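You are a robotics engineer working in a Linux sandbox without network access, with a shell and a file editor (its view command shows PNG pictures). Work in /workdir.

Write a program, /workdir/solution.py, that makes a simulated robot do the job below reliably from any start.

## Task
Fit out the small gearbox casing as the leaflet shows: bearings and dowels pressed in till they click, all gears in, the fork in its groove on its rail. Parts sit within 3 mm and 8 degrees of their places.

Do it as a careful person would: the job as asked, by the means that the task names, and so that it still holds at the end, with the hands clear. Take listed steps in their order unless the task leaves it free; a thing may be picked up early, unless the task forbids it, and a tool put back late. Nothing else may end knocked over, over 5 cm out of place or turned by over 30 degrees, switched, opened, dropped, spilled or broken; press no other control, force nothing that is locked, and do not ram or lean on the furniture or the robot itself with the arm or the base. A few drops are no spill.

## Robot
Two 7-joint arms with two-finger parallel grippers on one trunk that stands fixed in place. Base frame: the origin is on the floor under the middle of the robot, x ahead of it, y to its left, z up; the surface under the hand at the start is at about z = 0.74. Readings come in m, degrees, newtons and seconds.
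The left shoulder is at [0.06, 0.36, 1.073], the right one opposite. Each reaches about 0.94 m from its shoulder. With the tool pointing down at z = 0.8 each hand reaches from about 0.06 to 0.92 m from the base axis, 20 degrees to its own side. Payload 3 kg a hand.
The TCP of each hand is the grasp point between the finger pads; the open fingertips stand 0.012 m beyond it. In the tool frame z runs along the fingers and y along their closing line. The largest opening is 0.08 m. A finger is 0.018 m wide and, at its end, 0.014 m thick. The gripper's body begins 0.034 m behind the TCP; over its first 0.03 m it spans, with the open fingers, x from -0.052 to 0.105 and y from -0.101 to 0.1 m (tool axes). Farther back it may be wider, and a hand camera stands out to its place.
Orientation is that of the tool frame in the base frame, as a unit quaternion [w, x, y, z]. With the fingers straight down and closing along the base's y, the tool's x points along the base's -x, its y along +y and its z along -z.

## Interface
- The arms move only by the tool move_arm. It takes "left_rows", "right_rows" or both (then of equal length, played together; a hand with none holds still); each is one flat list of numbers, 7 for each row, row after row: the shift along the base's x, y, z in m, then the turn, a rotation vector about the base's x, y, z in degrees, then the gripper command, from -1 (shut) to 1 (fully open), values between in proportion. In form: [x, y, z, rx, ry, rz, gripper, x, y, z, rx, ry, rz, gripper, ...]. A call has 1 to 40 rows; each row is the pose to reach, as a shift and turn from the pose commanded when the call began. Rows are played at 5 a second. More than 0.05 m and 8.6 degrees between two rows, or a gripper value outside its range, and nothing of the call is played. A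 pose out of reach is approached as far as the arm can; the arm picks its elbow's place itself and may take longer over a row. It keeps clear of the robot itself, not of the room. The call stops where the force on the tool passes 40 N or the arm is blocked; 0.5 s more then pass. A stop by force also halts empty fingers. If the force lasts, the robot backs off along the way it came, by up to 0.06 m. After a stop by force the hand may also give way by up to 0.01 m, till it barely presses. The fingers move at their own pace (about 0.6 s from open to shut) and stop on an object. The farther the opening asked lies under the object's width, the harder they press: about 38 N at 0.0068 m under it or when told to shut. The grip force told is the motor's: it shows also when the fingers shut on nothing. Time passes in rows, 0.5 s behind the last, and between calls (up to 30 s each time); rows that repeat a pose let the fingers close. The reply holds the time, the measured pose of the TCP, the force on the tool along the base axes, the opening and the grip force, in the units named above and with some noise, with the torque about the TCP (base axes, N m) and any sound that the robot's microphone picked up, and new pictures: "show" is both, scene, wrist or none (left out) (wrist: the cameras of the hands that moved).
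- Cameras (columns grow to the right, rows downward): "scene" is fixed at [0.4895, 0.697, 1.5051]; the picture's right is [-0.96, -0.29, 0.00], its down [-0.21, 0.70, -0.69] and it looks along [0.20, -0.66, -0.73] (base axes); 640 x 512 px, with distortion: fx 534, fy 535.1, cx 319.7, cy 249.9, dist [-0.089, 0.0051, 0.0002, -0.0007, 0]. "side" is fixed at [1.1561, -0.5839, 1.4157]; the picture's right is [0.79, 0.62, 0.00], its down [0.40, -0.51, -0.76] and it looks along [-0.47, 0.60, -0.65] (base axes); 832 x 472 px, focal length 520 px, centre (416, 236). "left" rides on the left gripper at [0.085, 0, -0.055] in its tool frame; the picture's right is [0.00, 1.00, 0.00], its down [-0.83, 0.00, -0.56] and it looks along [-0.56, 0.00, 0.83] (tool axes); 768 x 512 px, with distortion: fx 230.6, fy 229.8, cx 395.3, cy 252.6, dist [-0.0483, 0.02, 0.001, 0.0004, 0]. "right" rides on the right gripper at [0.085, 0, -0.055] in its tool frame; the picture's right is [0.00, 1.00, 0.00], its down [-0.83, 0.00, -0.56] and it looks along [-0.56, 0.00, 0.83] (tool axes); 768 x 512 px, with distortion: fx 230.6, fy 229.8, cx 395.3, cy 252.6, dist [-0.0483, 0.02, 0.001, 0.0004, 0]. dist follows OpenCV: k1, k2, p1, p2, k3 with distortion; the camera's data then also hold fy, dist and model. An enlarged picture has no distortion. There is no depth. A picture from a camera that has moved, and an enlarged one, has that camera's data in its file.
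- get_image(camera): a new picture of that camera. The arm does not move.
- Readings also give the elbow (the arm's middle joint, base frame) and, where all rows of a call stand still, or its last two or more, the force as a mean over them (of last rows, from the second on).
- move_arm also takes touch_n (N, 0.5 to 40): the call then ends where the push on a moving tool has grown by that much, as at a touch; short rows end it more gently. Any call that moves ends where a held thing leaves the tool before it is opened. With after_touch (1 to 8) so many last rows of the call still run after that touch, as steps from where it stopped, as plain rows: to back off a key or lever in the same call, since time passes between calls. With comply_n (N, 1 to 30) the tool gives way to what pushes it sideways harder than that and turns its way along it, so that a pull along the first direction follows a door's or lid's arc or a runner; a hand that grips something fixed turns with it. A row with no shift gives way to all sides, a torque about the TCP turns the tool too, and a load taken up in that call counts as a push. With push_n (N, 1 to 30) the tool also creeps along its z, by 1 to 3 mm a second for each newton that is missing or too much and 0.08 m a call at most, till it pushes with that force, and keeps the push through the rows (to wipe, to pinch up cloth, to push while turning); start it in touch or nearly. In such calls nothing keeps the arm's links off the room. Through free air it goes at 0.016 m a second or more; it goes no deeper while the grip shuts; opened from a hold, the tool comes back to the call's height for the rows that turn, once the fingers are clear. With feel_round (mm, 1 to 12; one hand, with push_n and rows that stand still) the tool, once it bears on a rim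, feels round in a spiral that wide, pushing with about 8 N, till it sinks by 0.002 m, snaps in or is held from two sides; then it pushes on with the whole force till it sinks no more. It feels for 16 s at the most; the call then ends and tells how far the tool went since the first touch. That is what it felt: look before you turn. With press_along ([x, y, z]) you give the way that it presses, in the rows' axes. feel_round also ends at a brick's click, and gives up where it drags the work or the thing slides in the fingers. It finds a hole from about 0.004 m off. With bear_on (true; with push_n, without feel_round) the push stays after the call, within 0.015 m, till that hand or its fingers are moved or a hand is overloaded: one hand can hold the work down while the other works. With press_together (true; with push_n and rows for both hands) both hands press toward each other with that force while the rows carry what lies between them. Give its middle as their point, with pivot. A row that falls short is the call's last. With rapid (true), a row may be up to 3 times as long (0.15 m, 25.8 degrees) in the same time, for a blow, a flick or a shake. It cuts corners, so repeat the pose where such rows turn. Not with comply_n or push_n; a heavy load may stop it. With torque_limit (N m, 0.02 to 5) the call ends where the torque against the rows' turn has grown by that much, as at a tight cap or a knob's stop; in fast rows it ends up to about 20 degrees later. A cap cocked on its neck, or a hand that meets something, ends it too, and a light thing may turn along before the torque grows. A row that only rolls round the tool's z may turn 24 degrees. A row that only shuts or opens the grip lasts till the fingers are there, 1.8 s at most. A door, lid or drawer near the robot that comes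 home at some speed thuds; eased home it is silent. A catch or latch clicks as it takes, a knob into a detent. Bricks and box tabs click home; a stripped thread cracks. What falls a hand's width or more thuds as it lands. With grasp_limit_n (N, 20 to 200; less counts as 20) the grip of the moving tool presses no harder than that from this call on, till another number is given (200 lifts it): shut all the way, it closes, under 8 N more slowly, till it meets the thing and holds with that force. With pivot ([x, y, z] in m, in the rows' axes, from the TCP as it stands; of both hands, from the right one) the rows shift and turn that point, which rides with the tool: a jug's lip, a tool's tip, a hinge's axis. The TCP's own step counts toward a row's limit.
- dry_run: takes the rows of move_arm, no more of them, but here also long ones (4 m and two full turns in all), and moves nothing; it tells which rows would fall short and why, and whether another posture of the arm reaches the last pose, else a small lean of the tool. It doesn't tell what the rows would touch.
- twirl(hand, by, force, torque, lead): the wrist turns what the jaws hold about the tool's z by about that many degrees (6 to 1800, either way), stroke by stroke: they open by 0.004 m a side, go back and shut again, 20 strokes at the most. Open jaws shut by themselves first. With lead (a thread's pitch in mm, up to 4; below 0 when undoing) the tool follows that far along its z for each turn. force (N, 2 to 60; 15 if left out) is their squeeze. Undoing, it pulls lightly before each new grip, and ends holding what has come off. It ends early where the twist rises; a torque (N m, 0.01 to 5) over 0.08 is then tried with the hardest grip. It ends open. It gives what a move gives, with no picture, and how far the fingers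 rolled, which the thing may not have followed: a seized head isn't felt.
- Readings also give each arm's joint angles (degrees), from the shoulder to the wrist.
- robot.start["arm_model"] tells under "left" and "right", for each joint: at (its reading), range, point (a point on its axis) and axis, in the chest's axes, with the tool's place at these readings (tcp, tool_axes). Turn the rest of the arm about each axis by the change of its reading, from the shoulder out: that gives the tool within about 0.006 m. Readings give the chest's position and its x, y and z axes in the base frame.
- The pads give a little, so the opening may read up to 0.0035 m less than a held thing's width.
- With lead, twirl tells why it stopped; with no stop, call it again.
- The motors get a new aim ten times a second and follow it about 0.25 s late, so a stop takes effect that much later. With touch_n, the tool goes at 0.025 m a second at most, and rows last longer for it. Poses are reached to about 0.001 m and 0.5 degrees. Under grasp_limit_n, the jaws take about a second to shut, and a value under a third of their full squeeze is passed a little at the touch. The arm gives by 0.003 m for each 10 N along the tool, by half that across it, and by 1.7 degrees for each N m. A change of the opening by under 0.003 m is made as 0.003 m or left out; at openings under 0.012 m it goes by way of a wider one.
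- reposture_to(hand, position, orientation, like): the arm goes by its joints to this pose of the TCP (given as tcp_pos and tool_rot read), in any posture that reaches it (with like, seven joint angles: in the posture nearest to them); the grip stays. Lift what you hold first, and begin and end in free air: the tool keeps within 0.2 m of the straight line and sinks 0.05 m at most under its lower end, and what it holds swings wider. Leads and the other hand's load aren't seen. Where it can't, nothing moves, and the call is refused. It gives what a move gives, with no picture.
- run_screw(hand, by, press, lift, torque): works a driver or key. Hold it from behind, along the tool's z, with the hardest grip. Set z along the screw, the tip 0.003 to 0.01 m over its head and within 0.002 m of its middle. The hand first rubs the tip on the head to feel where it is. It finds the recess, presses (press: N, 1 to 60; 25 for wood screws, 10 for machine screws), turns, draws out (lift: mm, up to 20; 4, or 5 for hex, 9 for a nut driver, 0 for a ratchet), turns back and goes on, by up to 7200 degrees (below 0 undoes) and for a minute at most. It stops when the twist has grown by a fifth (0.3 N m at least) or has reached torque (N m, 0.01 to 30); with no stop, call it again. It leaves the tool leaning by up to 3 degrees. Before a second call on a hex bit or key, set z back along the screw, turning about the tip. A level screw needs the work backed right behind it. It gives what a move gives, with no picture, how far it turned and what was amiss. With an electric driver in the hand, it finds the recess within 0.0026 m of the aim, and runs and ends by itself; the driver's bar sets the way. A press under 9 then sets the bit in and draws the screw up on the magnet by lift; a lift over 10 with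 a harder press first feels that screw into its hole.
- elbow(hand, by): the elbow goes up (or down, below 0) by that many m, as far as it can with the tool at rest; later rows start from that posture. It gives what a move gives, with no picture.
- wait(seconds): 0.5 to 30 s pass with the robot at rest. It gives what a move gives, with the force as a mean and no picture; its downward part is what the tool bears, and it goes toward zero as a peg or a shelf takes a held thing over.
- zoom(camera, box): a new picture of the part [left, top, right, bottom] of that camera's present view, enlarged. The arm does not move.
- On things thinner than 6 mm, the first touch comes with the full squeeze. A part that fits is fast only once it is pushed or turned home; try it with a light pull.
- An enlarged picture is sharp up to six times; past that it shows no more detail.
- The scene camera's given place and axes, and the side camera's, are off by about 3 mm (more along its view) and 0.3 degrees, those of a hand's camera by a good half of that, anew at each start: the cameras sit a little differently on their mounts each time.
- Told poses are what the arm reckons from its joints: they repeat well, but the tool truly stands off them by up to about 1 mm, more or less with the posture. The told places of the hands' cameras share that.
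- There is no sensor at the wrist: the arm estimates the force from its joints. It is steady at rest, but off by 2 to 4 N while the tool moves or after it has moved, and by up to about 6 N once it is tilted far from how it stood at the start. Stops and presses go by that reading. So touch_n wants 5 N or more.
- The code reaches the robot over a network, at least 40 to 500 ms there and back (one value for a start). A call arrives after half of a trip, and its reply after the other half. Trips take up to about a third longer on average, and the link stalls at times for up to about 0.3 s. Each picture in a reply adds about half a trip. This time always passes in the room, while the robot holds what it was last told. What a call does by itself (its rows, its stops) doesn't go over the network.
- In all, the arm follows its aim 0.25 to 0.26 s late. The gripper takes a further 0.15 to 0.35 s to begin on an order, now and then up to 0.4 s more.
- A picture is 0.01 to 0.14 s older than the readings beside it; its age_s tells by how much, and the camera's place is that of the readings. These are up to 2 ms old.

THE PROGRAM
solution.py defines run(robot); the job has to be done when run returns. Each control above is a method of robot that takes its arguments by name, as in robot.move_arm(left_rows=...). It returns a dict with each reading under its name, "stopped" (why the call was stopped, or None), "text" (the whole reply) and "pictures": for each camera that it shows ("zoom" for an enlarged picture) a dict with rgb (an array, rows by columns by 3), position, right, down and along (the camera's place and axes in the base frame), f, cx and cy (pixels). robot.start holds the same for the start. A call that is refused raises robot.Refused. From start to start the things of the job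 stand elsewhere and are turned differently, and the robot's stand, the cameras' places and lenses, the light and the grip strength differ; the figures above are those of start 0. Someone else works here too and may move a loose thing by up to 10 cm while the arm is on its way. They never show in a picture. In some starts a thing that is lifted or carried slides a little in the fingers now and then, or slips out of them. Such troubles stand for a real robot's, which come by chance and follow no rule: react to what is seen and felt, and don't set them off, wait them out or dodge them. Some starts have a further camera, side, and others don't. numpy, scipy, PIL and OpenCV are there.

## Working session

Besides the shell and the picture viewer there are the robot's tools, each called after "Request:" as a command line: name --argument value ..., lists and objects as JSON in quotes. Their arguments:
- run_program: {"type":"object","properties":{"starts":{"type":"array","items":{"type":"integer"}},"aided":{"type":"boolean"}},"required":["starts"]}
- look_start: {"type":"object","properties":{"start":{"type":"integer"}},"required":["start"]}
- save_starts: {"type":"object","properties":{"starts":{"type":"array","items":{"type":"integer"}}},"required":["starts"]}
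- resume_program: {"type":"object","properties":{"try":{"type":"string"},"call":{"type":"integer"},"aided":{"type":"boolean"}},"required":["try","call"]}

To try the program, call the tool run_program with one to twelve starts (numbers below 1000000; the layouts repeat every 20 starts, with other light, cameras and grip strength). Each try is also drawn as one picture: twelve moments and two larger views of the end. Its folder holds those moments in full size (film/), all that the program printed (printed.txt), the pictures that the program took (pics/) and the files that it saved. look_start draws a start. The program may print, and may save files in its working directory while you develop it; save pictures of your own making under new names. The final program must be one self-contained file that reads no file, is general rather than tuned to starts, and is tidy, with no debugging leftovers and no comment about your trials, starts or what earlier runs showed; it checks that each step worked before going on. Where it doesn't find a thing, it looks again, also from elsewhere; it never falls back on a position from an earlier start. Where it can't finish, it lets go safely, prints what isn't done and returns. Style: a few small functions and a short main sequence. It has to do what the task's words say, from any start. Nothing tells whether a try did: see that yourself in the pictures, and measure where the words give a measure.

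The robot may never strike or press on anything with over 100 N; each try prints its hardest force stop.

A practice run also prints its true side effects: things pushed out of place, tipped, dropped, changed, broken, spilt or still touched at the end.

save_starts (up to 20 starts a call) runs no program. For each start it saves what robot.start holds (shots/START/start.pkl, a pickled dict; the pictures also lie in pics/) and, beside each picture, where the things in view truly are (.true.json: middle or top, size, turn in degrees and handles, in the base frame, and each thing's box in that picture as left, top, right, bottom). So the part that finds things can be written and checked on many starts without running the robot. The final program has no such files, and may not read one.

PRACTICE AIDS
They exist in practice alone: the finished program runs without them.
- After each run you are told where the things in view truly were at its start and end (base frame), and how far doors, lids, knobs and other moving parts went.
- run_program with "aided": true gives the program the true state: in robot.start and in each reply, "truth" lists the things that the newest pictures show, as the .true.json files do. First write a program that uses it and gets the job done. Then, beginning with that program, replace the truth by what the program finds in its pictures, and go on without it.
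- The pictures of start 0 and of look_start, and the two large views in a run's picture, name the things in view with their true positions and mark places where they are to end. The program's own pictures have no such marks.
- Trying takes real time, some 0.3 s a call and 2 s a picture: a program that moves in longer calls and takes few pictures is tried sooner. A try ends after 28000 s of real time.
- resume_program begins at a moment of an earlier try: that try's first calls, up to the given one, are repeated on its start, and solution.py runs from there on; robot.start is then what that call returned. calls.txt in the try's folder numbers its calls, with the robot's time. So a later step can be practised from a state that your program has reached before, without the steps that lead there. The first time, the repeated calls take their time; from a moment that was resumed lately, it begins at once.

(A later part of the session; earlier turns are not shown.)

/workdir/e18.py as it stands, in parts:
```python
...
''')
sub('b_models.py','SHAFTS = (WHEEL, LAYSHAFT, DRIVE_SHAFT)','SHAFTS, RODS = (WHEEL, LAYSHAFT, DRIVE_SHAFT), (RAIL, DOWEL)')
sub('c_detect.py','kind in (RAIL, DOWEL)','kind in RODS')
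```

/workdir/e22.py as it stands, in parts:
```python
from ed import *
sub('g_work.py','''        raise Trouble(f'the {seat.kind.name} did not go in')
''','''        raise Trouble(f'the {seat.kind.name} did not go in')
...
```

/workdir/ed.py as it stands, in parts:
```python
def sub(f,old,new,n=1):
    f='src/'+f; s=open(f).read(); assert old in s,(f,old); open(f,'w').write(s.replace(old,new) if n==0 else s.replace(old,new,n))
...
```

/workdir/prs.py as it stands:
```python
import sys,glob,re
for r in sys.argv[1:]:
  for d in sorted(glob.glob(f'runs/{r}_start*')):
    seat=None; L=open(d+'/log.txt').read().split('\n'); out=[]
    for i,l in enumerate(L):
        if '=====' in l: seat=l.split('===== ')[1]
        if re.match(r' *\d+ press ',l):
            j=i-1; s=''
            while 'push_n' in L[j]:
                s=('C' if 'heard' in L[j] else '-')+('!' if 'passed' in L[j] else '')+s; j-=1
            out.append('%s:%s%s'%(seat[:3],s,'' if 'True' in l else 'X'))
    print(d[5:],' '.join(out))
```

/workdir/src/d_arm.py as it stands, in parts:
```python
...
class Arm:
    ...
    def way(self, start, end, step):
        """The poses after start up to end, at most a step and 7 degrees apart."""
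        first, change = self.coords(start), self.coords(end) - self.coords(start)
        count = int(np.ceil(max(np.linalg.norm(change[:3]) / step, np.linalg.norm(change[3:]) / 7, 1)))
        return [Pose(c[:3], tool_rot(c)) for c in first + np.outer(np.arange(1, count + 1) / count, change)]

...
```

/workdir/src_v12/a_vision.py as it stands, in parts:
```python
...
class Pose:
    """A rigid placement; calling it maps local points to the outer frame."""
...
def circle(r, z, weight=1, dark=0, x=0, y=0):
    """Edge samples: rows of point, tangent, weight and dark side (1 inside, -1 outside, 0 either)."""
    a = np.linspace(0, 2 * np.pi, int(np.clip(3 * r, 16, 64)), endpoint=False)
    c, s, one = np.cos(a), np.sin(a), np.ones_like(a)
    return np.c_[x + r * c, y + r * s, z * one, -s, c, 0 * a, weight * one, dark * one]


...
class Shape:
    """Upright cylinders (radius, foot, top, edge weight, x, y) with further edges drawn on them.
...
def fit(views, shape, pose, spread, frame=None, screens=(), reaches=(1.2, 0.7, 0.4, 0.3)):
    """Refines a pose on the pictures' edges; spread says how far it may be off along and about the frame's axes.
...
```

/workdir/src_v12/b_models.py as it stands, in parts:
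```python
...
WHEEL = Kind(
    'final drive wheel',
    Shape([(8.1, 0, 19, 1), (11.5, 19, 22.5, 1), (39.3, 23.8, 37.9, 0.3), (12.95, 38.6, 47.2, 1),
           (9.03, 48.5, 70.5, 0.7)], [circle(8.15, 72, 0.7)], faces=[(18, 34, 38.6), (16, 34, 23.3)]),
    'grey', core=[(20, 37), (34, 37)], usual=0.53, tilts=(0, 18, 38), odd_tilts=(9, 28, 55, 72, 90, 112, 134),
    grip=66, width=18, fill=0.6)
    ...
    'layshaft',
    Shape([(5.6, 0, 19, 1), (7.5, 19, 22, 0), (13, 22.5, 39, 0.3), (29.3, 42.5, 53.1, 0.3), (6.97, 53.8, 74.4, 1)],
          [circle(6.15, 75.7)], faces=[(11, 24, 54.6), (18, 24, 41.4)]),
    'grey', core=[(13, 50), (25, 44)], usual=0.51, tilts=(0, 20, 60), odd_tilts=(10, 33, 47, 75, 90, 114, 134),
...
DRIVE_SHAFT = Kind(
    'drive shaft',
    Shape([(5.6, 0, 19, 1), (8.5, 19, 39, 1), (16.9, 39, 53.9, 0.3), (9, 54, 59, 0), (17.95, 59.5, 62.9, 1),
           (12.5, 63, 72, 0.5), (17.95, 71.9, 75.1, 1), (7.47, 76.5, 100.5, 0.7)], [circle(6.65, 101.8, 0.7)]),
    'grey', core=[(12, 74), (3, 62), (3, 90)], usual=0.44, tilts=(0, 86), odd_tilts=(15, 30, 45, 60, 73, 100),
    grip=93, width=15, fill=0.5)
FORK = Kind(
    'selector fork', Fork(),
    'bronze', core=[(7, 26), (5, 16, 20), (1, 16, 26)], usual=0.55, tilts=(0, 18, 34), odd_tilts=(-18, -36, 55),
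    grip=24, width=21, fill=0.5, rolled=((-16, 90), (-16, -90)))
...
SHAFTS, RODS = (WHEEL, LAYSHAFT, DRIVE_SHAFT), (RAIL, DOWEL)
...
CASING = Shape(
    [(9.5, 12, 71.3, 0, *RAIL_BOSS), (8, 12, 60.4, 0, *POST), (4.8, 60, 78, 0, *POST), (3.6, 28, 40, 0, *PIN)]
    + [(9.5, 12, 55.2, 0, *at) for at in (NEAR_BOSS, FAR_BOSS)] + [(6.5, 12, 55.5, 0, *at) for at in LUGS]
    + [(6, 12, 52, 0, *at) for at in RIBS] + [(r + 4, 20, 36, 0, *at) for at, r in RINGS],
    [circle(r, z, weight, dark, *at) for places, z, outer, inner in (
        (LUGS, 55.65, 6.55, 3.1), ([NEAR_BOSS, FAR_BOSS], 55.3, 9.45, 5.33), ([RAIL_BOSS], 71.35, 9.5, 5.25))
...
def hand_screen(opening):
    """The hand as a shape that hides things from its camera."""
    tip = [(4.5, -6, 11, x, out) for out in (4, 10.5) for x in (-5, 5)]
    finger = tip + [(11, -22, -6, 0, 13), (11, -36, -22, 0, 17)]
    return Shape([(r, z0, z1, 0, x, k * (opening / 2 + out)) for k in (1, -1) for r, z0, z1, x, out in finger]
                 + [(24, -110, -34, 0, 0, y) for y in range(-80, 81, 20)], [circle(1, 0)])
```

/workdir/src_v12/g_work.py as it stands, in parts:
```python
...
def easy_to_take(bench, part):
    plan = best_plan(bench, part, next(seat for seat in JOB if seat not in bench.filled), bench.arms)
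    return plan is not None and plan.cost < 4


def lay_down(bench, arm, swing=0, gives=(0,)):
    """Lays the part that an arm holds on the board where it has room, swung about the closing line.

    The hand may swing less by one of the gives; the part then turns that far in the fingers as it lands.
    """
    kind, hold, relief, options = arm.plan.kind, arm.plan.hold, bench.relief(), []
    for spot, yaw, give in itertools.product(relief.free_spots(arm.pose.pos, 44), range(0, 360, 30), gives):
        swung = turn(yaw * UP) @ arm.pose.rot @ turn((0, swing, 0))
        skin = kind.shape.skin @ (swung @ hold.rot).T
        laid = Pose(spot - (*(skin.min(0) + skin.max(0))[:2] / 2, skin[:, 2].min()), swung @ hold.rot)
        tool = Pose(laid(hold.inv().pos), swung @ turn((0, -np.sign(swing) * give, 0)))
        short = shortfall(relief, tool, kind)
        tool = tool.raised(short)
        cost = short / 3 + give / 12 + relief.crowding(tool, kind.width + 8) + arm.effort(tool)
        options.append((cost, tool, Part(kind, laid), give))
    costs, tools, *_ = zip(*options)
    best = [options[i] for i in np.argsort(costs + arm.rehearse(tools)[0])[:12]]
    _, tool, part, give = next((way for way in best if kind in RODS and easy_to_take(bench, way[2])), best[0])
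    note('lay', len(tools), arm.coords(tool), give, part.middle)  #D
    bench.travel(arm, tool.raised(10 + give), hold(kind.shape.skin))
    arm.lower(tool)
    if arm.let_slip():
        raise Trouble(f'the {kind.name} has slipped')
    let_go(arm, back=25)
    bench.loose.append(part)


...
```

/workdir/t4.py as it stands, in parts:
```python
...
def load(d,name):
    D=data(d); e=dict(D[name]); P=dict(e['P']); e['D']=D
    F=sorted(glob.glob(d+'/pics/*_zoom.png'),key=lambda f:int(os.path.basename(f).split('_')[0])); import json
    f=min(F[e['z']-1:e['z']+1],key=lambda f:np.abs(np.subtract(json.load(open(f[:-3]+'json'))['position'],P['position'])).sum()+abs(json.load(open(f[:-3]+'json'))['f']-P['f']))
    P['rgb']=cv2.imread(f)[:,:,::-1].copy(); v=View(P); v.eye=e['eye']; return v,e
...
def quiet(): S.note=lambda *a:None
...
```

```bash
cd /workdir && export OMP_NUM_THREADS=1 OPENBLAS_NUM_THREADS=1 && cat > und3.py <<'EOF'
from t4 import *
import json
quiet()
ALL=pickle.load(open('und.pkl','rb')); R=ALL['layshaft']
def get(r):
    v,e=load(r[0],r[1]); c=Pose(*e['casing'])
    return v,Pose(*e['pose']),[(hand_screen(round(min(e['width']))),v.tool),(CASING,c),(Blocks,c)]
under=[get(r) for r in R if r[2]>100 and (r[2]<158 or r[0][-3:] in ('245','225','145'))]
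side=[get(r) for r in R if 60<=r[2]<=100]
def ev(sh,V,u=0.51): return np.array([fit([v],sh,pose,[2]*3+[4]*3,screens=s)[1]/u for v,pose,s in V])
def mk(extra,z1=20.5): return Shape([(5.6, 1.3, z1, 1), (8.4, 20.25, 22, 1), (13, 22.5, 39, 0.3), (29.3, 42.5, 53.1, 0.3), (6.97, 53.8, 74.4, 1)],
          [circle(6.15, 75.7),circle(4.55,0.3)]+extra, faces=[(11, 24, 54.6), (18, 24, 41.4)])
for name,sh in [('base',mk([]))]+[('c%.1f %.1f'%(r,z),mk([circle(r,z)])) for r in (7.2,7.4,7.6) for z in (19,19.3,19.6)]:
    print(name,'%.3f %.3f'%(ev(sh,under).mean(),ev(sh,side).mean()))
W=[get(r) for r in ALL['final drive wheel'] if r[2]>60]; D=[get(r) for r in ALL['drive shaft'] if r[2]>55]
print('wheel',np.round(ev(WHEEL.shape,W,0.53),2),np.round(ev(Shape([(8.1, 1.3, 19, 1), (11.5, 19, 22.5, 1), (39.3, 23.8, 37.9, 0.3), (12.95, 38.6, 47.2, 1),(9.03, 48.5, 70.5, 0.7)], [circle(8.15, 72, 0.7),circle(7.05,0.3)], faces=[(18, 34, 38.6), (16, 34, 23.3)]),W,0.53),2))
print('drive',np.round(ev(DRIVE_SHAFT.shape,D,0.44),2),np.round(ev(Shape([(5.6, 1.3, 19, 1), (8.5, 19, 39, 1), (16.9, 39, 53.9, 0.3), (9, 54, 59, 0), (17.95, 59.5, 62.9, 1),(12.5, 63, 72, 0.5), (17.95, 71.9, 75.1, 1), (7.47, 76.5, 100.5, 0.7)], [circle(6.65, 101.8, 0.7),circle(4.55,0.3)]),D,0.44),2))
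EOF
time python und3.py
```

```text
base 0.860 0.750
c7.2 19.0 0.800 0.732
c7.2 19.3 0.796 0.740
c7.2 19.6 0.799 0.748
c7.4 19.0 0.812 0.730
c7.4 19.3 0.809 0.745
c7.4 19.6 0.819 0.742
c7.6 19.0 0.843 0.723
c7.6 19.3 0.861 0.743
c7.6 19.6 0.870 0.742
wheel [0.81 0.85 0.84 0.74] [0.84 0.85 0.77 0.78]
drive [0.65 0.71 0.74 0.87 0.74] [0.66 0.75 0.67 0.84 0.74]
real	0m5.526s
user	0m5.119s
sys	0m0.392s
```

```bash
cd /workdir && cat > e24.py <<'EOF'
from ed import *
sub('b_models.py', """    Shape([(5.6, 0, 19, 1), (7.5, 19, 22, 0), (13, 22.5, 39, 0.3), (29.3, 42.5, 53.1, 0.3), (6.97, 53.8, 74.4, 1)],
          [circle(6.15, 75.7)], faces=[(11, 24, 54.6), (18, 24, 41.4)]),""",
"""    Shape([(5.6, 1.3, 20.5, 1), (8.4, 20.25, 22, 1), (13, 22.5, 39, 0.3), (29.3, 42.5, 53.1, 0.3),
           (6.97, 53.8, 74.4, 1)], [circle(4.55, 0.3), circle(6.15, 75.7)], faces=[(11, 24, 54.6), (18, 24, 41.4)]),""")
sub('g_work.py', "if kind in RODS and easy_to_take(bench, way[2])), best[0])", "if kind is FORK or easy_to_take(bench, way[2])), best[0])")
EOF
python e24.py; grep -n '.\{121,\}' src/[a-h]_*.py | grep -v '#D$'; python build.py
```

```text
2088 lines
```

Request:
run_program --starts '[256,257,258,259,260,261,262,263,264,266,269,289]' --aided true

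```text
start 256: the program ran to its end; ended at 1113 s after 514 calls; force stops 0; side effects: none; picture: runs/044_start256/film.png
truly, at the start (base frame, m): ring magnet middle [0.507, 0.039, 0.757], turned -138.0 degrees; final drive wheel middle [0.535, 0.205, 0.789], turned -90.0 degrees; two-gear layshaft middle [0.698, 0.133, 0.791], turned 45.0 degrees; reverse gear middle [0.675, -0.22, 0.758], turned -90.0 degrees; grooved drive shaft middle [0.602, 0.31, 0.79], turned -72.0 degrees; bronze selector fork middle [0.572, -0.39, 0.754], turned -140.0 degrees; selector rail middle [0.53, 0.115, 0.797], turned -90.0 degrees; red-sealed bearing middle [0.492, -0.084, 0.758], turned -81.0 degrees; small sealed bearing middle [0.5, -0.24, 0.757], turned -90.0 degrees; small sealed bearing middle [0.583, -0.258, 0.757], turned -146.0 degrees; locating dowel middle [0.509, -0.275, 0.757], turned 167.0 degrees; locating dowel middle [0.59, -0.308, 0.757], turned -94.0 degrees; casing parts board middle [0.59, -0.05, 0.756], turned -90.0 degrees; small gearbox casing middle [0.623, -0.049, 0.785], turned -90.0 degrees; gearbox leaflet middle [0.928, -0.049, 0.873], turned -94.0 degrees
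truly, at the end (base frame, m): ring magnet middle [0.583, -0.067, 0.773], turned -153.0 degrees; final drive wheel middle [0.625, 0.007, 0.797], turned -90.0 degrees; two-gear layshaft middle [0.625, -0.045, 0.799], turned 44.0 degrees; reverse gear middle [0.659, -0.091, 0.807], turned 15.0 degrees; grooved drive shaft middle [0.625, -0.091, 0.812], turned -75.0 degrees; bronze selector fork middle [0.625, -0.113, 0.826], turned -90.0 degrees; selector rail middle [0.625, -0.133, 0.817], turned -135.0 degrees; red-sealed bearing middle [0.625, 0.007, 0.774], turned 174.0 degrees; small sealed bearing middle [0.625, -0.045, 0.775], turned -120.0 degrees; small sealed bearing middle [0.625, -0.091, 0.775], turned -116.0 degrees; locating dowel middle [0.687, 0.041, 0.797], turned 104.0 degrees; locating dowel middle [0.626, -0.286, 0.757], turned -86.0 degrees
Not done: near dowel
WRONG near dowel 154.2 90
fitted 11 clock 1111.2 cpu 215 calls 509

start 257: the program ran to its end; ended at 675 s after 344 calls; force stops 0; side effects: none; picture: runs/044_start257/film.png
truly, at the start (base frame, m): ring magnet middle [0.6, -0.075, 0.757], turned -90.0 degrees; final drive wheel middle [0.706, 0.361, 0.775], turned 121.0 degrees; two-gear layshaft middle [0.74, 0.175, 0.791], turned -90.0 degrees; reverse gear middle [0.779, -0.191, 0.758], turned -54.0 degrees; grooved drive shaft middle [0.75, 0.265, 0.804], turned -90.0 degrees; bronze selector fork middle [0.727, -0.334, 0.754], turned 176.0 degrees; selector rail middle [0.63, 0.165, 0.797], turned -90.0 degrees; red-sealed bearing middle [0.71, -0.17, 0.758], turned -90.0 degrees; small sealed bearing middle [0.602, -0.155, 0.757], turned 124.0 degrees; small sealed bearing middle [0.588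, -0.004, 0.757], turned 105.0 degrees; locating dowel middle [0.8, -0.236, 0.757], turned -80.0 degrees; locating dowel middle [0.655, -0.27, 0.763], turned -90.0 degrees; casing parts board middle [0.69, 0.0, 0.756], turned -90.0 degrees; small gearbox casing middle [0.723, 0.001, 0.785], turned -90.0 degrees
truly, at the end (base frame, m): ring magnet middle [0.683, -0.017, 0.773], turned -90.0 degrees; final drive wheel middle [0.725, 0.058, 0.797], turned 120.0 degrees; two-gear layshaft middle [0.725, 0.006, 0.799], turned -90.0 degrees; reverse gear middle [0.759, -0.04, 0.807], turned 51.0 degrees; grooved drive shaft middle [0.725, -0.04, 0.812], turned -90.0 degrees; bronze selector fork middle [0.725, -0.062, 0.826], turned -90.0 degrees; selector rail middle [0.725, -0.082, 0.817], turned -135.0 degrees; red-sealed bearing middle [0.725, 0.057, 0.774], turned -75.0 degrees; small sealed bearing middle [0.725, 0.005, 0.775], turned 64.0 degrees; small sealed bearing middle [0.725, -0.041, 0.775], turned 60.0 degrees; locating dowel middle [0.669, -0.099, 0.797], turned -171.0 degrees; locating dowel middle [0.787, 0.091, 0.797], turned -60.0 degrees
All parts are fitted.
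fitted 12 clock 673.6 cpu 101 calls 339

start 258: the program ran to its end; ended at 711 s after 357 calls; force stops 0; side effects: none; picture: runs/044_start258/film.png
truly, at the start (base frame, m): ring magnet middle [0.54, -0.053, 0.757], turned 84.0 degrees; final drive wheel middle [0.707, 0.426, 0.772], turned -9.0 degrees; two-gear layshaft middle [0.69, 0.245, 0.791], turned -90.0 degrees; reverse gear middle [0.535, 0.105, 0.758], turned -155.0 degrees; grooved drive shaft middle [0.7, 0.335, 0.804], turned -90.0 degrees; bronze selector fork middle [0.635, -0.299, 0.751], turned 4.0 degrees; selector rail middle [0.58, 0.235, 0.797], turned -90.0 degrees; red-sealed bearing middle [0.706, -0.108, 0.758], turned -146.0 degrees; small sealed bearing middle [0.55, -0.12, 0.757], turned -90.0 degrees; small sealed bearing middle [0.605, -0.12, 0.757], turned -90.0 degrees; locating dowel middle [0.688, -0.161, 0.757], turned 128.0 degrees; locating dowel middle [0.738, -0.278, 0.745], turned 95.0 degrees; casing parts board middle [0.64, 0.07, 0.756], turned -90.0 degrees; small gearbox casing middle [0.673, 0.071, 0.785], turned -90.0 degrees; gearbox leaflet middle [0.929, -0.022, 0.873], turned -97.0 degrees
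truly, at the end (base frame, m): ring magnet middle [0.632, 0.053, 0.773], turned 83.0 degrees; final drive wheel middle [0.675, 0.128, 0.797], turned -15.0 degrees; two-gear layshaft middle [0.675, 0.075, 0.799], turned -89.0 degrees; reverse gear middle [0.709, 0.029, 0.807], turned 130.0 degrees; grooved drive shaft middle [0.675, 0.029, 0.812], turned -90.0 degrees; bronze selector fork middle [0.675, 0.008, 0.826], turned -90.0 degrees; selector rail middle [0.675, -0.012, 0.817], turned -30.0 degrees; red-sealed bearing middle [0.675, 0.127, 0.774], turned -26.0 degrees; small sealed bearing middle [0.675, 0.075, 0.775], turned -150.0 degrees; small sealed bearing middle [0.675, 0.029, 0.775], turned -80.0 degrees; locating dowel middle [0.619, -0.029, 0.797], turned -97.0 degrees; locating dowel middle [0.737, 0.161, 0.797], turned 37.0 degrees
middle bearing: the small bearing is no longer where it was seen
All parts are fitted.
fitted 12 clock 709.4 cpu 94 calls 351

start 259: the program ran to its end; ended at 633 s after 349 calls; force stops 1, the hardest at 40 N; side effects: none; picture: runs/044_start259/film.png
truly, at the start (base frame, m): ring magnet middle [0.412, -0.097, 0.757], turned 46.0 degrees; final drive wheel middle [0.379, 0.263, 0.787], turned 59.0 degrees; two-gear layshaft middle [0.54, 0.125, 0.791], turned -90.0 degrees; reverse gear middle [0.575, -0.22, 0.758], turned -90.0 degrees; grooved drive shaft middle [0.496, 0.285, 0.79], turned -58.0 degrees; bronze selector fork middle [0.456, -0.403, 0.751], turned 35.0 degrees; selector rail middle [0.43, 0.115, 0.797], turned -90.0 degrees; red-sealed bearing middle [0.507, -0.235, 0.758], turned -19.0 degrees; small sealed bearing middle [0.393, -0.192, 0.757], turned -17.0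 degrees; small sealed bearing middle [0.443, -0.248, 0.757], turned 52.0 degrees; locating dowel middle [0.602, -0.309, 0.757], turned 63.0 degrees; locating dowel middle [0.51, -0.33, 0.757], turned -111.0 degrees; casing parts board middle [0.49, -0.05, 0.756], turned -90.0 degrees; small gearbox casing middle [0.523, -0.049, 0.785], turned -90.0 degrees
truly, at the end (base frame, m): ring magnet middle [0.482, -0.067, 0.773], turned 61.0 degrees; final drive wheel middle [0.525, 0.007, 0.797], turned 59.0 degrees; two-gear layshaft middle [0.525, -0.045, 0.799], turned -90.0 degrees; reverse gear middle [0.559, -0.09, 0.807], turned 14.0 degrees; grooved drive shaft middle [0.525, -0.091, 0.812], turned -58.0 degrees; bronze selector fork middle [0.525, -0.112, 0.826], turned -90.0 degrees; selector rail middle [0.525, -0.132, 0.817], turned -76.0 degrees; red-sealed bearing middle [0.525, 0.007, 0.774], turned 131.0 degrees; small sealed bearing middle [0.525, -0.045, 0.775], turned -28.0 degrees; small sealed bearing middle [0.525, -0.091, 0.775], turned 5.0 degrees; locating dowel middle [0.587, 0.041, 0.797], turned 17.0 degrees; locating dowel middle [0.469, -0.149, 0.797], turned -161.0 degrees
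selector rail: the hand was stopped on its way
All parts are fitted.
fitted 12 clock 632.4 cpu 158 calls 344

start 260: the program ran to its end; ended at 617 s after 347 calls; force stops 0; side effects: none; picture: runs/044_start260/film.png
truly, at the start (base frame, m): ring magnet middle [0.613, -0.002, 0.757], turned -132.0 degrees; final drive wheel middle [0.685, 0.373, 0.772], turned 78.0 degrees; two-gear layshaft middle [0.74, 0.175, 0.791], turned -90.0 degrees; reverse gear middle [0.775, -0.17, 0.758], turned -90.0 degrees; grooved drive shaft middle [0.75, 0.265, 0.804], turned -90.0 degrees; bronze selector fork middle [0.717, -0.356, 0.751], turned 147.0 degrees; selector rail middle [0.63, 0.165, 0.797], turned -90.0 degrees; red-sealed bearing middle [0.599, -0.138, 0.758], turned -170.0 degrees; small sealed bearing middle [0.597, -0.081, 0.757], turned 162.0 degrees; small sealed bearing middle [0.655, -0.19, 0.757], turned -90.0 degrees; locating dowel middle [0.777, -0.377, 0.745], turned -57.0 degrees; locating dowel middle [0.63, -0.348, 0.745], turned -17.0 degrees; casing parts board middle [0.69, 0.0, 0.756], turned -90.0 degrees; small gearbox casing middle [0.723, 0.001, 0.785], turned -90.0 degrees
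truly, at the end (base frame, m): ring magnet middle [0.683, -0.017, 0.773], turned -135.0 degrees; final drive wheel middle [0.725, 0.057, 0.797], turned 63.0 degrees; two-gear layshaft middle [0.725, 0.005, 0.799], turned -90.0 degrees; reverse gear middle [0.759, -0.041, 0.807], turned 15.0 degrees; grooved drive shaft middle [0.725, -0.041, 0.812], turned -91.0 degrees; bronze selector fork middle [0.725, -0.062, 0.826], turned -89.0 degrees; selector rail middle [0.725, -0.082, 0.817], turned -45.0 degrees; red-sealed bearing middle [0.725, 0.057, 0.774], turned 160.0 degrees; small sealed bearing middle [0.725, 0.005, 0.775], turned 103.0 degrees; small sealed bearing middle [0.725, -0.041, 0.775], turned -135.0 degrees; locating dowel middle [0.787, 0.091, 0.797], turned -167.0 degrees; locating dowel middle [0.669, -0.099, 0.797], turned -162.0 degrees
All parts are fitted.
fitted 12 clock 616.4 cpu 93 calls 342

start 261: the program ran to its end; ended at 691 s after 361 calls; force stops 1, the hardest at 40 N; side effects: none; picture: runs/044_start261/film.png
truly, at the start (base frame, m): ring magnet middle [0.442, -0.107, 0.757], turned 155.0 degrees; final drive wheel middle [0.518, 0.425, 0.772], turned 104.0 degrees; two-gear layshaft middle [0.433, 0.143, 0.789], turned -58.0 degrees; reverse gear middle [0.645, -0.129, 0.758], turned 71.0 degrees; grooved drive shaft middle [0.613, 0.389, 0.79], turned -135.0 degrees; bronze selector fork middle [0.576, -0.194, 0.763], turned -115.0 degrees; selector rail middle [0.48, 0.215, 0.797], turned -90.0 degrees; red-sealed bearing middle [0.56, -0.12, 0.758], turned -90.0 degrees; small sealed bearing middle [0.457, 0.053, 0.757], turned 140.0 degrees; small sealed bearing middle [0.455, -0.156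, 0.757], turned 74.0 degrees; locating dowel middle [0.524, -0.188, 0.757], turned 60.0 degrees; locating dowel middle [0.601, -0.29, 0.745], turned 61.0 degrees; small gearbox casing middle [0.573, 0.051, 0.785], turned -90.0 degrees; casing parts board middle [0.54, 0.05, 0.756], turned -90.0 degrees; gearbox leaflet middle [0.877, -0.015, 0.873], turned -84.0 degrees
truly, at the end (base frame, m): ring magnet middle [0.532, 0.033, 0.773], turned 152.0 degrees; final drive wheel middle [0.575, 0.107, 0.797], turned 105.0 degrees; two-gear layshaft middle [0.575, 0.055, 0.799], turned -57.0 degrees; reverse gear middle [0.609, 0.009, 0.807], turned 177.0 degrees; grooved drive shaft middle [0.575, 0.009, 0.812], turned -135.0 degrees; bronze selector fork middle [0.575, -0.013, 0.826], turned -90.0 degrees; selector rail middle [0.575, -0.033, 0.817], turned -45.0 degrees; red-sealed bearing middle [0.575, 0.107, 0.774], turned 30.0 degrees; small sealed bearing middle [0.575, 0.009, 0.775], turned 124.0 degrees; small sealed bearing middle [0.575, 0.055, 0.775], turned 74.0 degrees; locating dowel middle [0.519, -0.049, 0.797], turned -32.0 degrees; locating dowel middle [0.637, 0.141, 0.797], turned 157.0 degrees
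All parts are fitted.
fitted 12 clock 689.8 cpu 102 calls 356

start 262: the program ran to its end; ended at 755 s after 362 calls; force stops 0; side effects: none; picture: runs/044_start262/film.png
truly, at the start (base frame, m): ring magnet middle [0.6, -0.232, 0.757], turned 139.0 degrees; final drive wheel middle [0.565, 0.303, 0.775], turned -90.0 degrees; two-gear layshaft middle [0.699, 0.131, 0.789], turned 120.0 degrees; reverse gear middle [0.651, -0.228, 0.758], turned -153.0 degrees; grooved drive shaft middle [0.663, 0.284, 0.79], turned 118.0 degrees; bronze selector fork middle [0.626, -0.387, 0.754], turned -92.0 degrees; selector rail middle [0.53, 0.115, 0.797], turned -90.0 degrees; red-sealed bearing middle [0.501, -0.05, 0.758], turned -1.0 degrees; small sealed bearing middle [0.489, -0.26, 0.757], turned -176.0 degrees; small sealed bearing middle [0.481, 0.063, 0.757], turned -51.0 degrees; locating dowel middle [0.537, -0.42, 0.745], turned -107.0 degrees; locating dowel middle [0.673, -0.337, 0.757], turned 20.0 degrees; casing parts board middle [0.59, -0.05, 0.756], turned -90.0 degrees; small gearbox casing middle [0.623, -0.049, 0.785], turned -90.0 degrees; gearbox leaflet middle [0.91, -0.08, 0.873], turned -95.0 degrees
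truly, at the end (base frame, m): ring magnet middle [0.582, -0.067, 0.773], turned 124.0 degrees; final drive wheel middle [0.625, 0.007, 0.797], turned -89.0 degrees; two-gear layshaft middle [0.625, -0.045, 0.799], turned 120.0 degrees; reverse gear middle [0.659, -0.091, 0.807], turned -32.0 degrees; grooved drive shaft middle [0.625, -0.091, 0.812], turned 118.0 degrees; bronze selector fork middle [0.625, -0.113, 0.826], turned -90.0 degrees; selector rail middle [0.625, -0.133, 0.817], turned -45.0 degrees; red-sealed bearing middle [0.625, 0.007, 0.774], turned -105.0 degrees; small sealed bearing middle [0.625, -0.091, 0.775], turned -176.0 degrees; small sealed bearing middle [0.625, -0.045, 0.775], turned -18.0 degrees; locating dowel middle [0.687, 0.041, 0.797], turned -157.0 degrees; locating dowel middle [0.569, -0.149, 0.797], turned 0.0 degrees
All parts are fitted.
fitted 12 clock 752.6 cpu 129 calls 356

start 263: the program ran to its end; ended at 632 s after 351 calls; force stops 0; side effects: none; picture: runs/044_start263/film.png
truly, at the start (base frame, m): ring magnet middle [0.566, 0.124, 0.757], turned -66.0 degrees; final drive wheel middle [0.585, 0.305, 0.789], turned -90.0 degrees; two-gear layshaft middle [0.69, 0.225, 0.791], turned -90.0 degrees; reverse gear middle [0.722, -0.138, 0.758], turned 2.0 degrees; grooved drive shaft middle [0.645, 0.404, 0.79], turned 117.0 degrees; bronze selector fork middle [0.741, -0.243, 0.762], turned 170.0 degrees; selector rail middle [0.58, 0.215, 0.797], turned -90.0 degrees; red-sealed bearing middle [0.552, 0.023, 0.758], turned 176.0 degrees; small sealed bearing middle [0.549, -0.08, 0.757], turned -138.0 degrees; small sealed bearing middle [0.657, -0.119, 0.757], turned -52.0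 degrees; locating dowel middle [0.627, -0.354, 0.745], turned 128.0 degrees; locating dowel middle [0.568, -0.298, 0.745], turned -69.0 degrees; casing parts board middle [0.64, 0.05, 0.756], turned -90.0 degrees; small gearbox casing middle [0.673, 0.051, 0.785], turned -90.0 degrees
truly, at the end (base frame, m): ring magnet middle [0.632, 0.034, 0.773], turned -97.0 degrees; final drive wheel middle [0.675, 0.108, 0.797], turned -87.0 degrees; two-gear layshaft middle [0.675, 0.055, 0.799], turned -90.0 degrees; reverse gear middle [0.709, 0.01, 0.807], turned 107.0 degrees; grooved drive shaft middle [0.675, 0.009, 0.812], turned 117.0 degrees; bronze selector fork middle [0.675, -0.012, 0.826], turned -90.0 degrees; selector rail middle [0.675, -0.032, 0.817], turned -45.0 degrees; red-sealed bearing middle [0.675, 0.107, 0.774], turned 68.0 degrees; small sealed bearing middle [0.675, 0.055, 0.775], turned -79.0 degrees; small sealed bearing middle [0.675, 0.009, 0.775], turned -37.0 degrees; locating dowel middle [0.737, 0.141, 0.797], turned -99.0 degrees; locating dowel middle [0.619, -0.049, 0.797], turned -160.0 degrees
All parts are fitted.
fitted 12 clock 631.6 cpu 127 calls 346

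start 264: the program ran to its end; ended at 543 s after 321 calls; force stops 0; side effects: none; picture: runs/044_start264/film.png
truly, at the start (base frame, m): ring magnet middle [0.46, 0.073, 0.757], turned -150.0 degrees; final drive wheel middle [0.486, 0.339, 0.789], turned -133.0 degrees; two-gear layshaft middle [0.59, 0.195, 0.791], turned -90.0 degrees; reverse gear middle [0.625, -0.15, 0.758], turned -90.0 degrees; grooved drive shaft middle [0.585, 0.537, 0.757], turned 5.0 degrees; bronze selector fork middle [0.56, -0.353, 0.751], turned 16.0 degrees; selector rail middle [0.48, 0.185, 0.797], turned -90.0 degrees; red-sealed bearing middle [0.445, -0.005, 0.758], turned -101.0 degrees; small sealed bearing middle [0.441, -0.117, 0.757], turned 107.0 degrees; small sealed bearing middle [0.496, -0.134, 0.757], turned 14.0 degrees; locating dowel middle [0.498, -0.402, 0.745], turned -72.0 degrees; locating dowel middle [0.582, -0.271, 0.757], turned 12.0 degrees; casing parts board middle [0.54, 0.02, 0.756], turned -90.0 degrees; small gearbox casing middle [0.573, 0.021, 0.785], turned -90.0 degrees; gearbox leaflet middle [0.832, -0.094, 0.873], turned -96.0 degrees
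truly, at the end (base frame, m): ring magnet middle [0.532, 0.003, 0.773], turned -165.0 degrees; final drive wheel middle [0.575, 0.077, 0.797], turned -128.0 degrees; two-gear layshaft middle [0.575, 0.025, 0.799], turned -90.0 degrees; reverse gear middle [0.609, -0.021, 0.807], turned 15.0 degrees; grooved drive shaft middle [0.575, -0.021, 0.812], turned 147.0 degrees; bronze selector fork middle [0.575, -0.043, 0.826], turned -90.0 degrees; selector rail middle [0.575, -0.063, 0.817], turned -45.0 degrees; red-sealed bearing middle [0.575, 0.077, 0.774], turned 154.0 degrees; small sealed bearing middle [0.575, -0.021, 0.775], turned 152.0 degrees; small sealed bearing middle [0.575, 0.025, 0.775], turned 59.0 degrees; locating dowel middle [0.519, -0.079, 0.797], turned -156.0 degrees; locating dowel middle [0.637, 0.111, 0.797], turned 158.0 degrees
All parts are fitted.
fitted 12 clock 542.4 cpu 103 calls 316

start 266: the program ran to its end; ended at 745 s after 407 calls; force stops 0; side effects: none; picture: runs/044_start266/film.png
truly, at the start (base frame, m): ring magnet middle [0.495, -0.071, 0.757], turned -115.0 degrees; final drive wheel middle [0.501, 0.414, 0.772], turned 34.0 degrees; two-gear layshaft middle [0.481, 0.042, 0.789], turned -170.0 degrees; reverse gear middle [0.668, -0.107, 0.758], turned -147.0 degrees; grooved drive shaft middle [0.628, 0.404, 0.79], turned 91.0 degrees; bronze selector fork middle [0.582, -0.287, 0.751], turned 11.0 degrees; selector rail middle [0.53, 0.215, 0.797], turned -90.0 degrees; red-sealed bearing middle [0.61, -0.12, 0.758], turned -90.0 degrees; small sealed bearing middle [0.5, -0.14, 0.757], turned -90.0 degrees; small sealed bearing middle [0.555, -0.14, 0.757], turned -90.0 degrees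; locating dowel middle [0.697, -0.337, 0.745], turned -13.0 degrees; locating dowel middle [0.649, -0.219, 0.757], turned -68.0 degrees; casing parts board middle [0.59, 0.05, 0.756], turned -90.0 degrees; small gearbox casing middle [0.623, 0.051, 0.785], turned -90.0 degrees
truly, at the end (base frame, m): ring magnet middle [0.582, 0.033, 0.773], turned -86.0 degrees; final drive wheel middle [0.625, 0.108, 0.797], turned 33.0 degrees; two-gear layshaft middle [0.625, 0.056, 0.799], turned -170.0 degrees; reverse gear middle [0.659, 0.009, 0.807], turned -28.0 degrees; grooved drive shaft middle [0.625, 0.01, 0.812], turned 62.0 degrees; bronze selector fork middle [0.625, -0.012, 0.826], turned -90.0 degrees; selector rail middle [0.625, -0.032, 0.817], turned -135.0 degrees; red-sealed bearing middle [0.625, 0.107, 0.774], turned -45.0 degrees; small sealed bearing middle [0.625, 0.055, 0.775], turned -30.0 degrees; small sealed bearing middle [0.625, 0.009, 0.775], turned -45.0 degrees; locating dowel middle [0.687, 0.141, 0.797], turned 69.0 degrees; locating dowel middle [0.569, -0.049, 0.797], turned 90.0 degrees
All parts are fitted.
fitted 12 clock 744.2 cpu 177 calls 400

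start 269: the program ran to its end; ended at 641 s after 367 calls; force stops 0; side effects: none; picture: runs/044_start269/film.png
truly, at the start (base frame, m): ring magnet middle [0.415, 0.006, 0.757], turned 88.0 degrees; final drive wheel middle [0.378, 0.405, 0.788], turned -30.0 degrees; two-gear layshaft middle [0.385, 0.145, 0.789], turned 103.0 degrees; reverse gear middle [0.593, -0.108, 0.758], turned -96.0 degrees; grooved drive shaft middle [0.519, 0.448, 0.79], turned -155.0 degrees; bronze selector fork middle [0.548, -0.236, 0.754], turned -103.0 degrees; selector rail middle [0.43, 0.265, 0.797], turned -90.0 degrees; red-sealed bearing middle [0.51, -0.07, 0.758], turned -90.0 degrees; small sealed bearing middle [0.408, -0.098, 0.757], turned 77.0 degrees; small sealed bearing middle [0.455, -0.09, 0.757], turned -90.0 degrees; locating dowel middle [0.599, -0.17, 0.757], turned 162.0 degrees; locating dowel middle [0.456, -0.199, 0.757], turned 73.0 degrees; gearbox leaflet middle [0.804, 0.03, 0.873], turned -89.0 degrees; casing parts board middle [0.49, 0.1, 0.756], turned -90.0 degrees; small gearbox casing middle [0.523, 0.101, 0.785], turned -90.0 degrees
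truly, at the end (base frame, m): ring magnet middle [0.482, 0.082, 0.773], turned 88.0 degrees; final drive wheel middle [0.525, 0.157, 0.797], turned -27.0 degrees; two-gear layshaft middle [0.525, 0.105, 0.799], turned 104.0 degrees; reverse gear middle [0.559, 0.059, 0.807], turned 10.0 degrees; grooved drive shaft middle [0.525, 0.059, 0.812], turned -155.0 degrees; bronze selector fork middle [0.525, 0.037, 0.826], turned -91.0 degrees; selector rail middle [0.525, 0.017, 0.817], turned -166.0 degrees; red-sealed bearing middle [0.525, 0.157, 0.774], turned 135.0 degrees; small sealed bearing middle [0.525, 0.105, 0.775], turned 17.0 degrees; small sealed bearing middle [0.525, 0.059, 0.775], turned -135.0 degrees; locating dowel middle [0.587, 0.191, 0.797], turned -37.0 degrees; locating dowel middle [0.469, 0.001, 0.797], turned 3.0 degrees; casing parts board middle [0.49, 0.1, 0.756], turned -90.0 degrees
All parts are fitted.
fitted 12 clock 641.0 cpu 137 calls 362

start 289: the program ran to its end; ended at 695 s after 399 calls; force stops 0; side effects: none; picture: runs/044_start289/film.png
truly, at the start (base frame, m): ring magnet middle [0.415, 0.006, 0.757], turned 88.0 degrees; final drive wheel middle [0.377, 0.405, 0.788], turned -30.0 degrees; two-gear layshaft middle [0.385, 0.145, 0.789], turned 103.0 degrees; reverse gear middle [0.593, -0.108, 0.758], turned -96.0 degrees; grooved drive shaft middle [0.519, 0.448, 0.79], turned -155.0 degrees; bronze selector fork middle [0.548, -0.236, 0.754], turned -103.0 degrees; selector rail middle [0.43, 0.265, 0.797], turned -90.0 degrees; red-sealed bearing middle [0.51, -0.07, 0.758], turned -90.0 degrees; small sealed bearing middle [0.408, -0.098, 0.757], turned 77.0 degrees; small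 sealed bearing middle [0.455, -0.09, 0.757], turned -90.0 degrees; locating dowel middle [0.599, -0.17, 0.757], turned 162.0 degrees; locating dowel middle [0.456, -0.199, 0.757], turned 73.0 degrees; gearbox leaflet middle [0.804, 0.03, 0.873], turned -89.0 degrees; casing parts board middle [0.49, 0.1, 0.756], turned -90.0 degrees; small gearbox casing middle [0.523, 0.101, 0.785], turned -90.0 degrees
truly, at the end (base frame, m): ring magnet middle [0.482, 0.083, 0.773], turned 88.0 degrees; final drive wheel middle [0.525, 0.157, 0.797], turned -27.0 degrees; two-gear layshaft middle [0.525, 0.105, 0.799], turned 103.0 degrees; reverse gear middle [0.559, 0.059, 0.807], turned 9.0 degrees; grooved drive shaft middle [0.525, 0.059, 0.812], turned -155.0 degrees; bronze selector fork middle [0.525, 0.037, 0.826], turned -90.0 degrees; selector rail middle [0.525, 0.017, 0.817], turned -171.0 degrees; red-sealed bearing middle [0.525, 0.157, 0.774], turned 132.0 degrees; small sealed bearing middle [0.525, 0.105, 0.775], turned 16.0 degrees; small sealed bearing middle [0.525, 0.059, 0.775], turned -54.0 degrees; locating dowel middle [0.587, 0.191, 0.797], turned 160.0 degrees; locating dowel middle [0.469, 0.001, 0.797], turned -114.0 degrees; casing parts board middle [0.49, 0.1, 0.756], turned -90.0 degrees
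layshaft: the hand was stopped on its way
layshaft: the hand was stopped on its way
All parts are fitted.
fitted 12 clock 695.1 cpu 166 calls 393
```

```bash
cd /workdir && export OMP_NUM_THREADS=1 OPENBLAS_NUM_THREADS=1; n=$(grep -n "===== near dowel" runs/044_start256/log.txt | head -1 | cut -d: -f1); tail -n +$n runs/044_start256/log.txt | grep -v " pic \| mv \|part est" | cut -c1-150 | head -48; python prs.py 044
```

```text
  718 ===== near dowel
  727 seen dowel 0.93 (-34.9 -263.3 13.8) t90
  727 plan 3.8 r pick(y176 t5) place(y-75 t85) -> near dowel contact 5.0
  730 close dowel 0.98 (0.69 0.27 0.69) 89.76
  730 pull clear by 10.00 0.69
  740 plan 2.7 r pick(y-4 t10) place(y-75 t80) -> near dowel contact 13.0
  740 lay 180.00 (628.2 -284.4 766.6 0.00 -0.00 0.81) 0.00 (624.5 -284.5 757.4)
  751 ===== near dowel
  753 seen dowel 1.10 (-1.10 -240.1 12.6) t90
  753 plan none
  756 close dowel 0.94 (0.22 0.31 2.07) 89.86
  756 pull clear by 10.00 0.42
  766 plan 2.7 r pick(y1 t10) place(y-75 t80) -> near dowel contact 13.0
  766 lay 180.00 (624.5 -284.5 766.4 0.00 -0.00 1.16) 0.00 (624.5 -284.5 757.4)
  776 ===== near dowel
  778 seen dowel 1.03 (0.45 -237.4 13.1) t90
  778 plan none
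  782 close dowel 0.93 (0.16 0.21 1.68) 89.85
  782 pull clear by 10.00 0.52
  791 plan 2.7 r pick(y2 t10) place(y-75 t80) -> near dowel contact 13.0
  791 lay 180.00 (624.5 -284.5 766.6 0.00 -0.00 1.57) 0.00 (624.5 -284.5 757.4)
  802 ===== near dowel
  805 seen dowel 1.04 (0.65 -239.9 12.9) t90
  805 plan none
  808 close dowel 0.93 (0.07 0.01 1.67) 89.81
  808 pull clear by 22.00 0.65
  820 plan 2.9 r pick(y182 t10) place(y-75 t80) -> near dowel contact 13.0
  820 lay 168.00 (624.5 -284.5 766.9 0.00 -0.00 91.7) 0.00 (624.5 -284.5 757.4)
  832 ===== near dowel
  837 seen dowel 1.05 (-0.77 -240.6 12.9) t90
  837 plan none
  840 close dowel 0.94 (0.18 0.39 1.84) 89.88
  840 pull clear by 10.00 0.43
  850 plan 2.7 r pick(y2 t10) place(y-75 t80) -> near dowel contact 13.0
  850 lay 180.00 (624.5 -284.5 766.5 0.00 -0.00 2.11) 0.00 (624.5 -284.5 757.4)
  860 ===== near dowel
  862 seen dowel 1.04 (0.33 -240.1 12.5) t90
  862 plan none
  865 close dowel 0.91 (0.17 0.21 2.17) 89.70
  865 pull clear by 22.00 0.46
  877 plan 2.9 r pick(y182 t10) place(y-75 t80) -> near dowel contact 13.0
  877 lay 180.00 (624.5 -284.5 766.5 0.00 -0.00 92.1) 0.00 (624.5 -284.5 757.4)
  888 ===== near dowel
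  892 seen dowel 1.04 (-0.15 -239.7 12.8) t90
  892 plan none
  895 close dowel 0.94 (0.12 0.24 1.88) 89.82
  895 pull clear by 22.00 0.52
  908 plan 2.9 r pick(y2 t10) place(y-75 t80) -> near dowel contact 13.0
044_start256 red:-C mid:-C thi:-C far:-
044_start257 red:-C mid:-C thi:-C far:C nea:C
044_start258 red:-C mid:C thi:-C far:- nea:C
044_start259 red:-C mid:-C thi:-C far:C nea:C
044_start260 red:-C mid:-C thi:-C far:- nea:C
044_start261 red:-C mid:-C thi:-C far:C nea:C
044_start262 red:C mid:-C thi:-C far:C nea:C
044_start263 red:C mid:-C thi:-C far:- nea:C
044_start264 red:-C mid:-C thi:C far:C nea:C
044_start266 red:-C mid:-C thi:-C far:C nea:C
044_start269 red:-C mid:-C thi:-C far:C nea:C
044_start289 red:-C mid:-C thi:-C far:- nea:C
```

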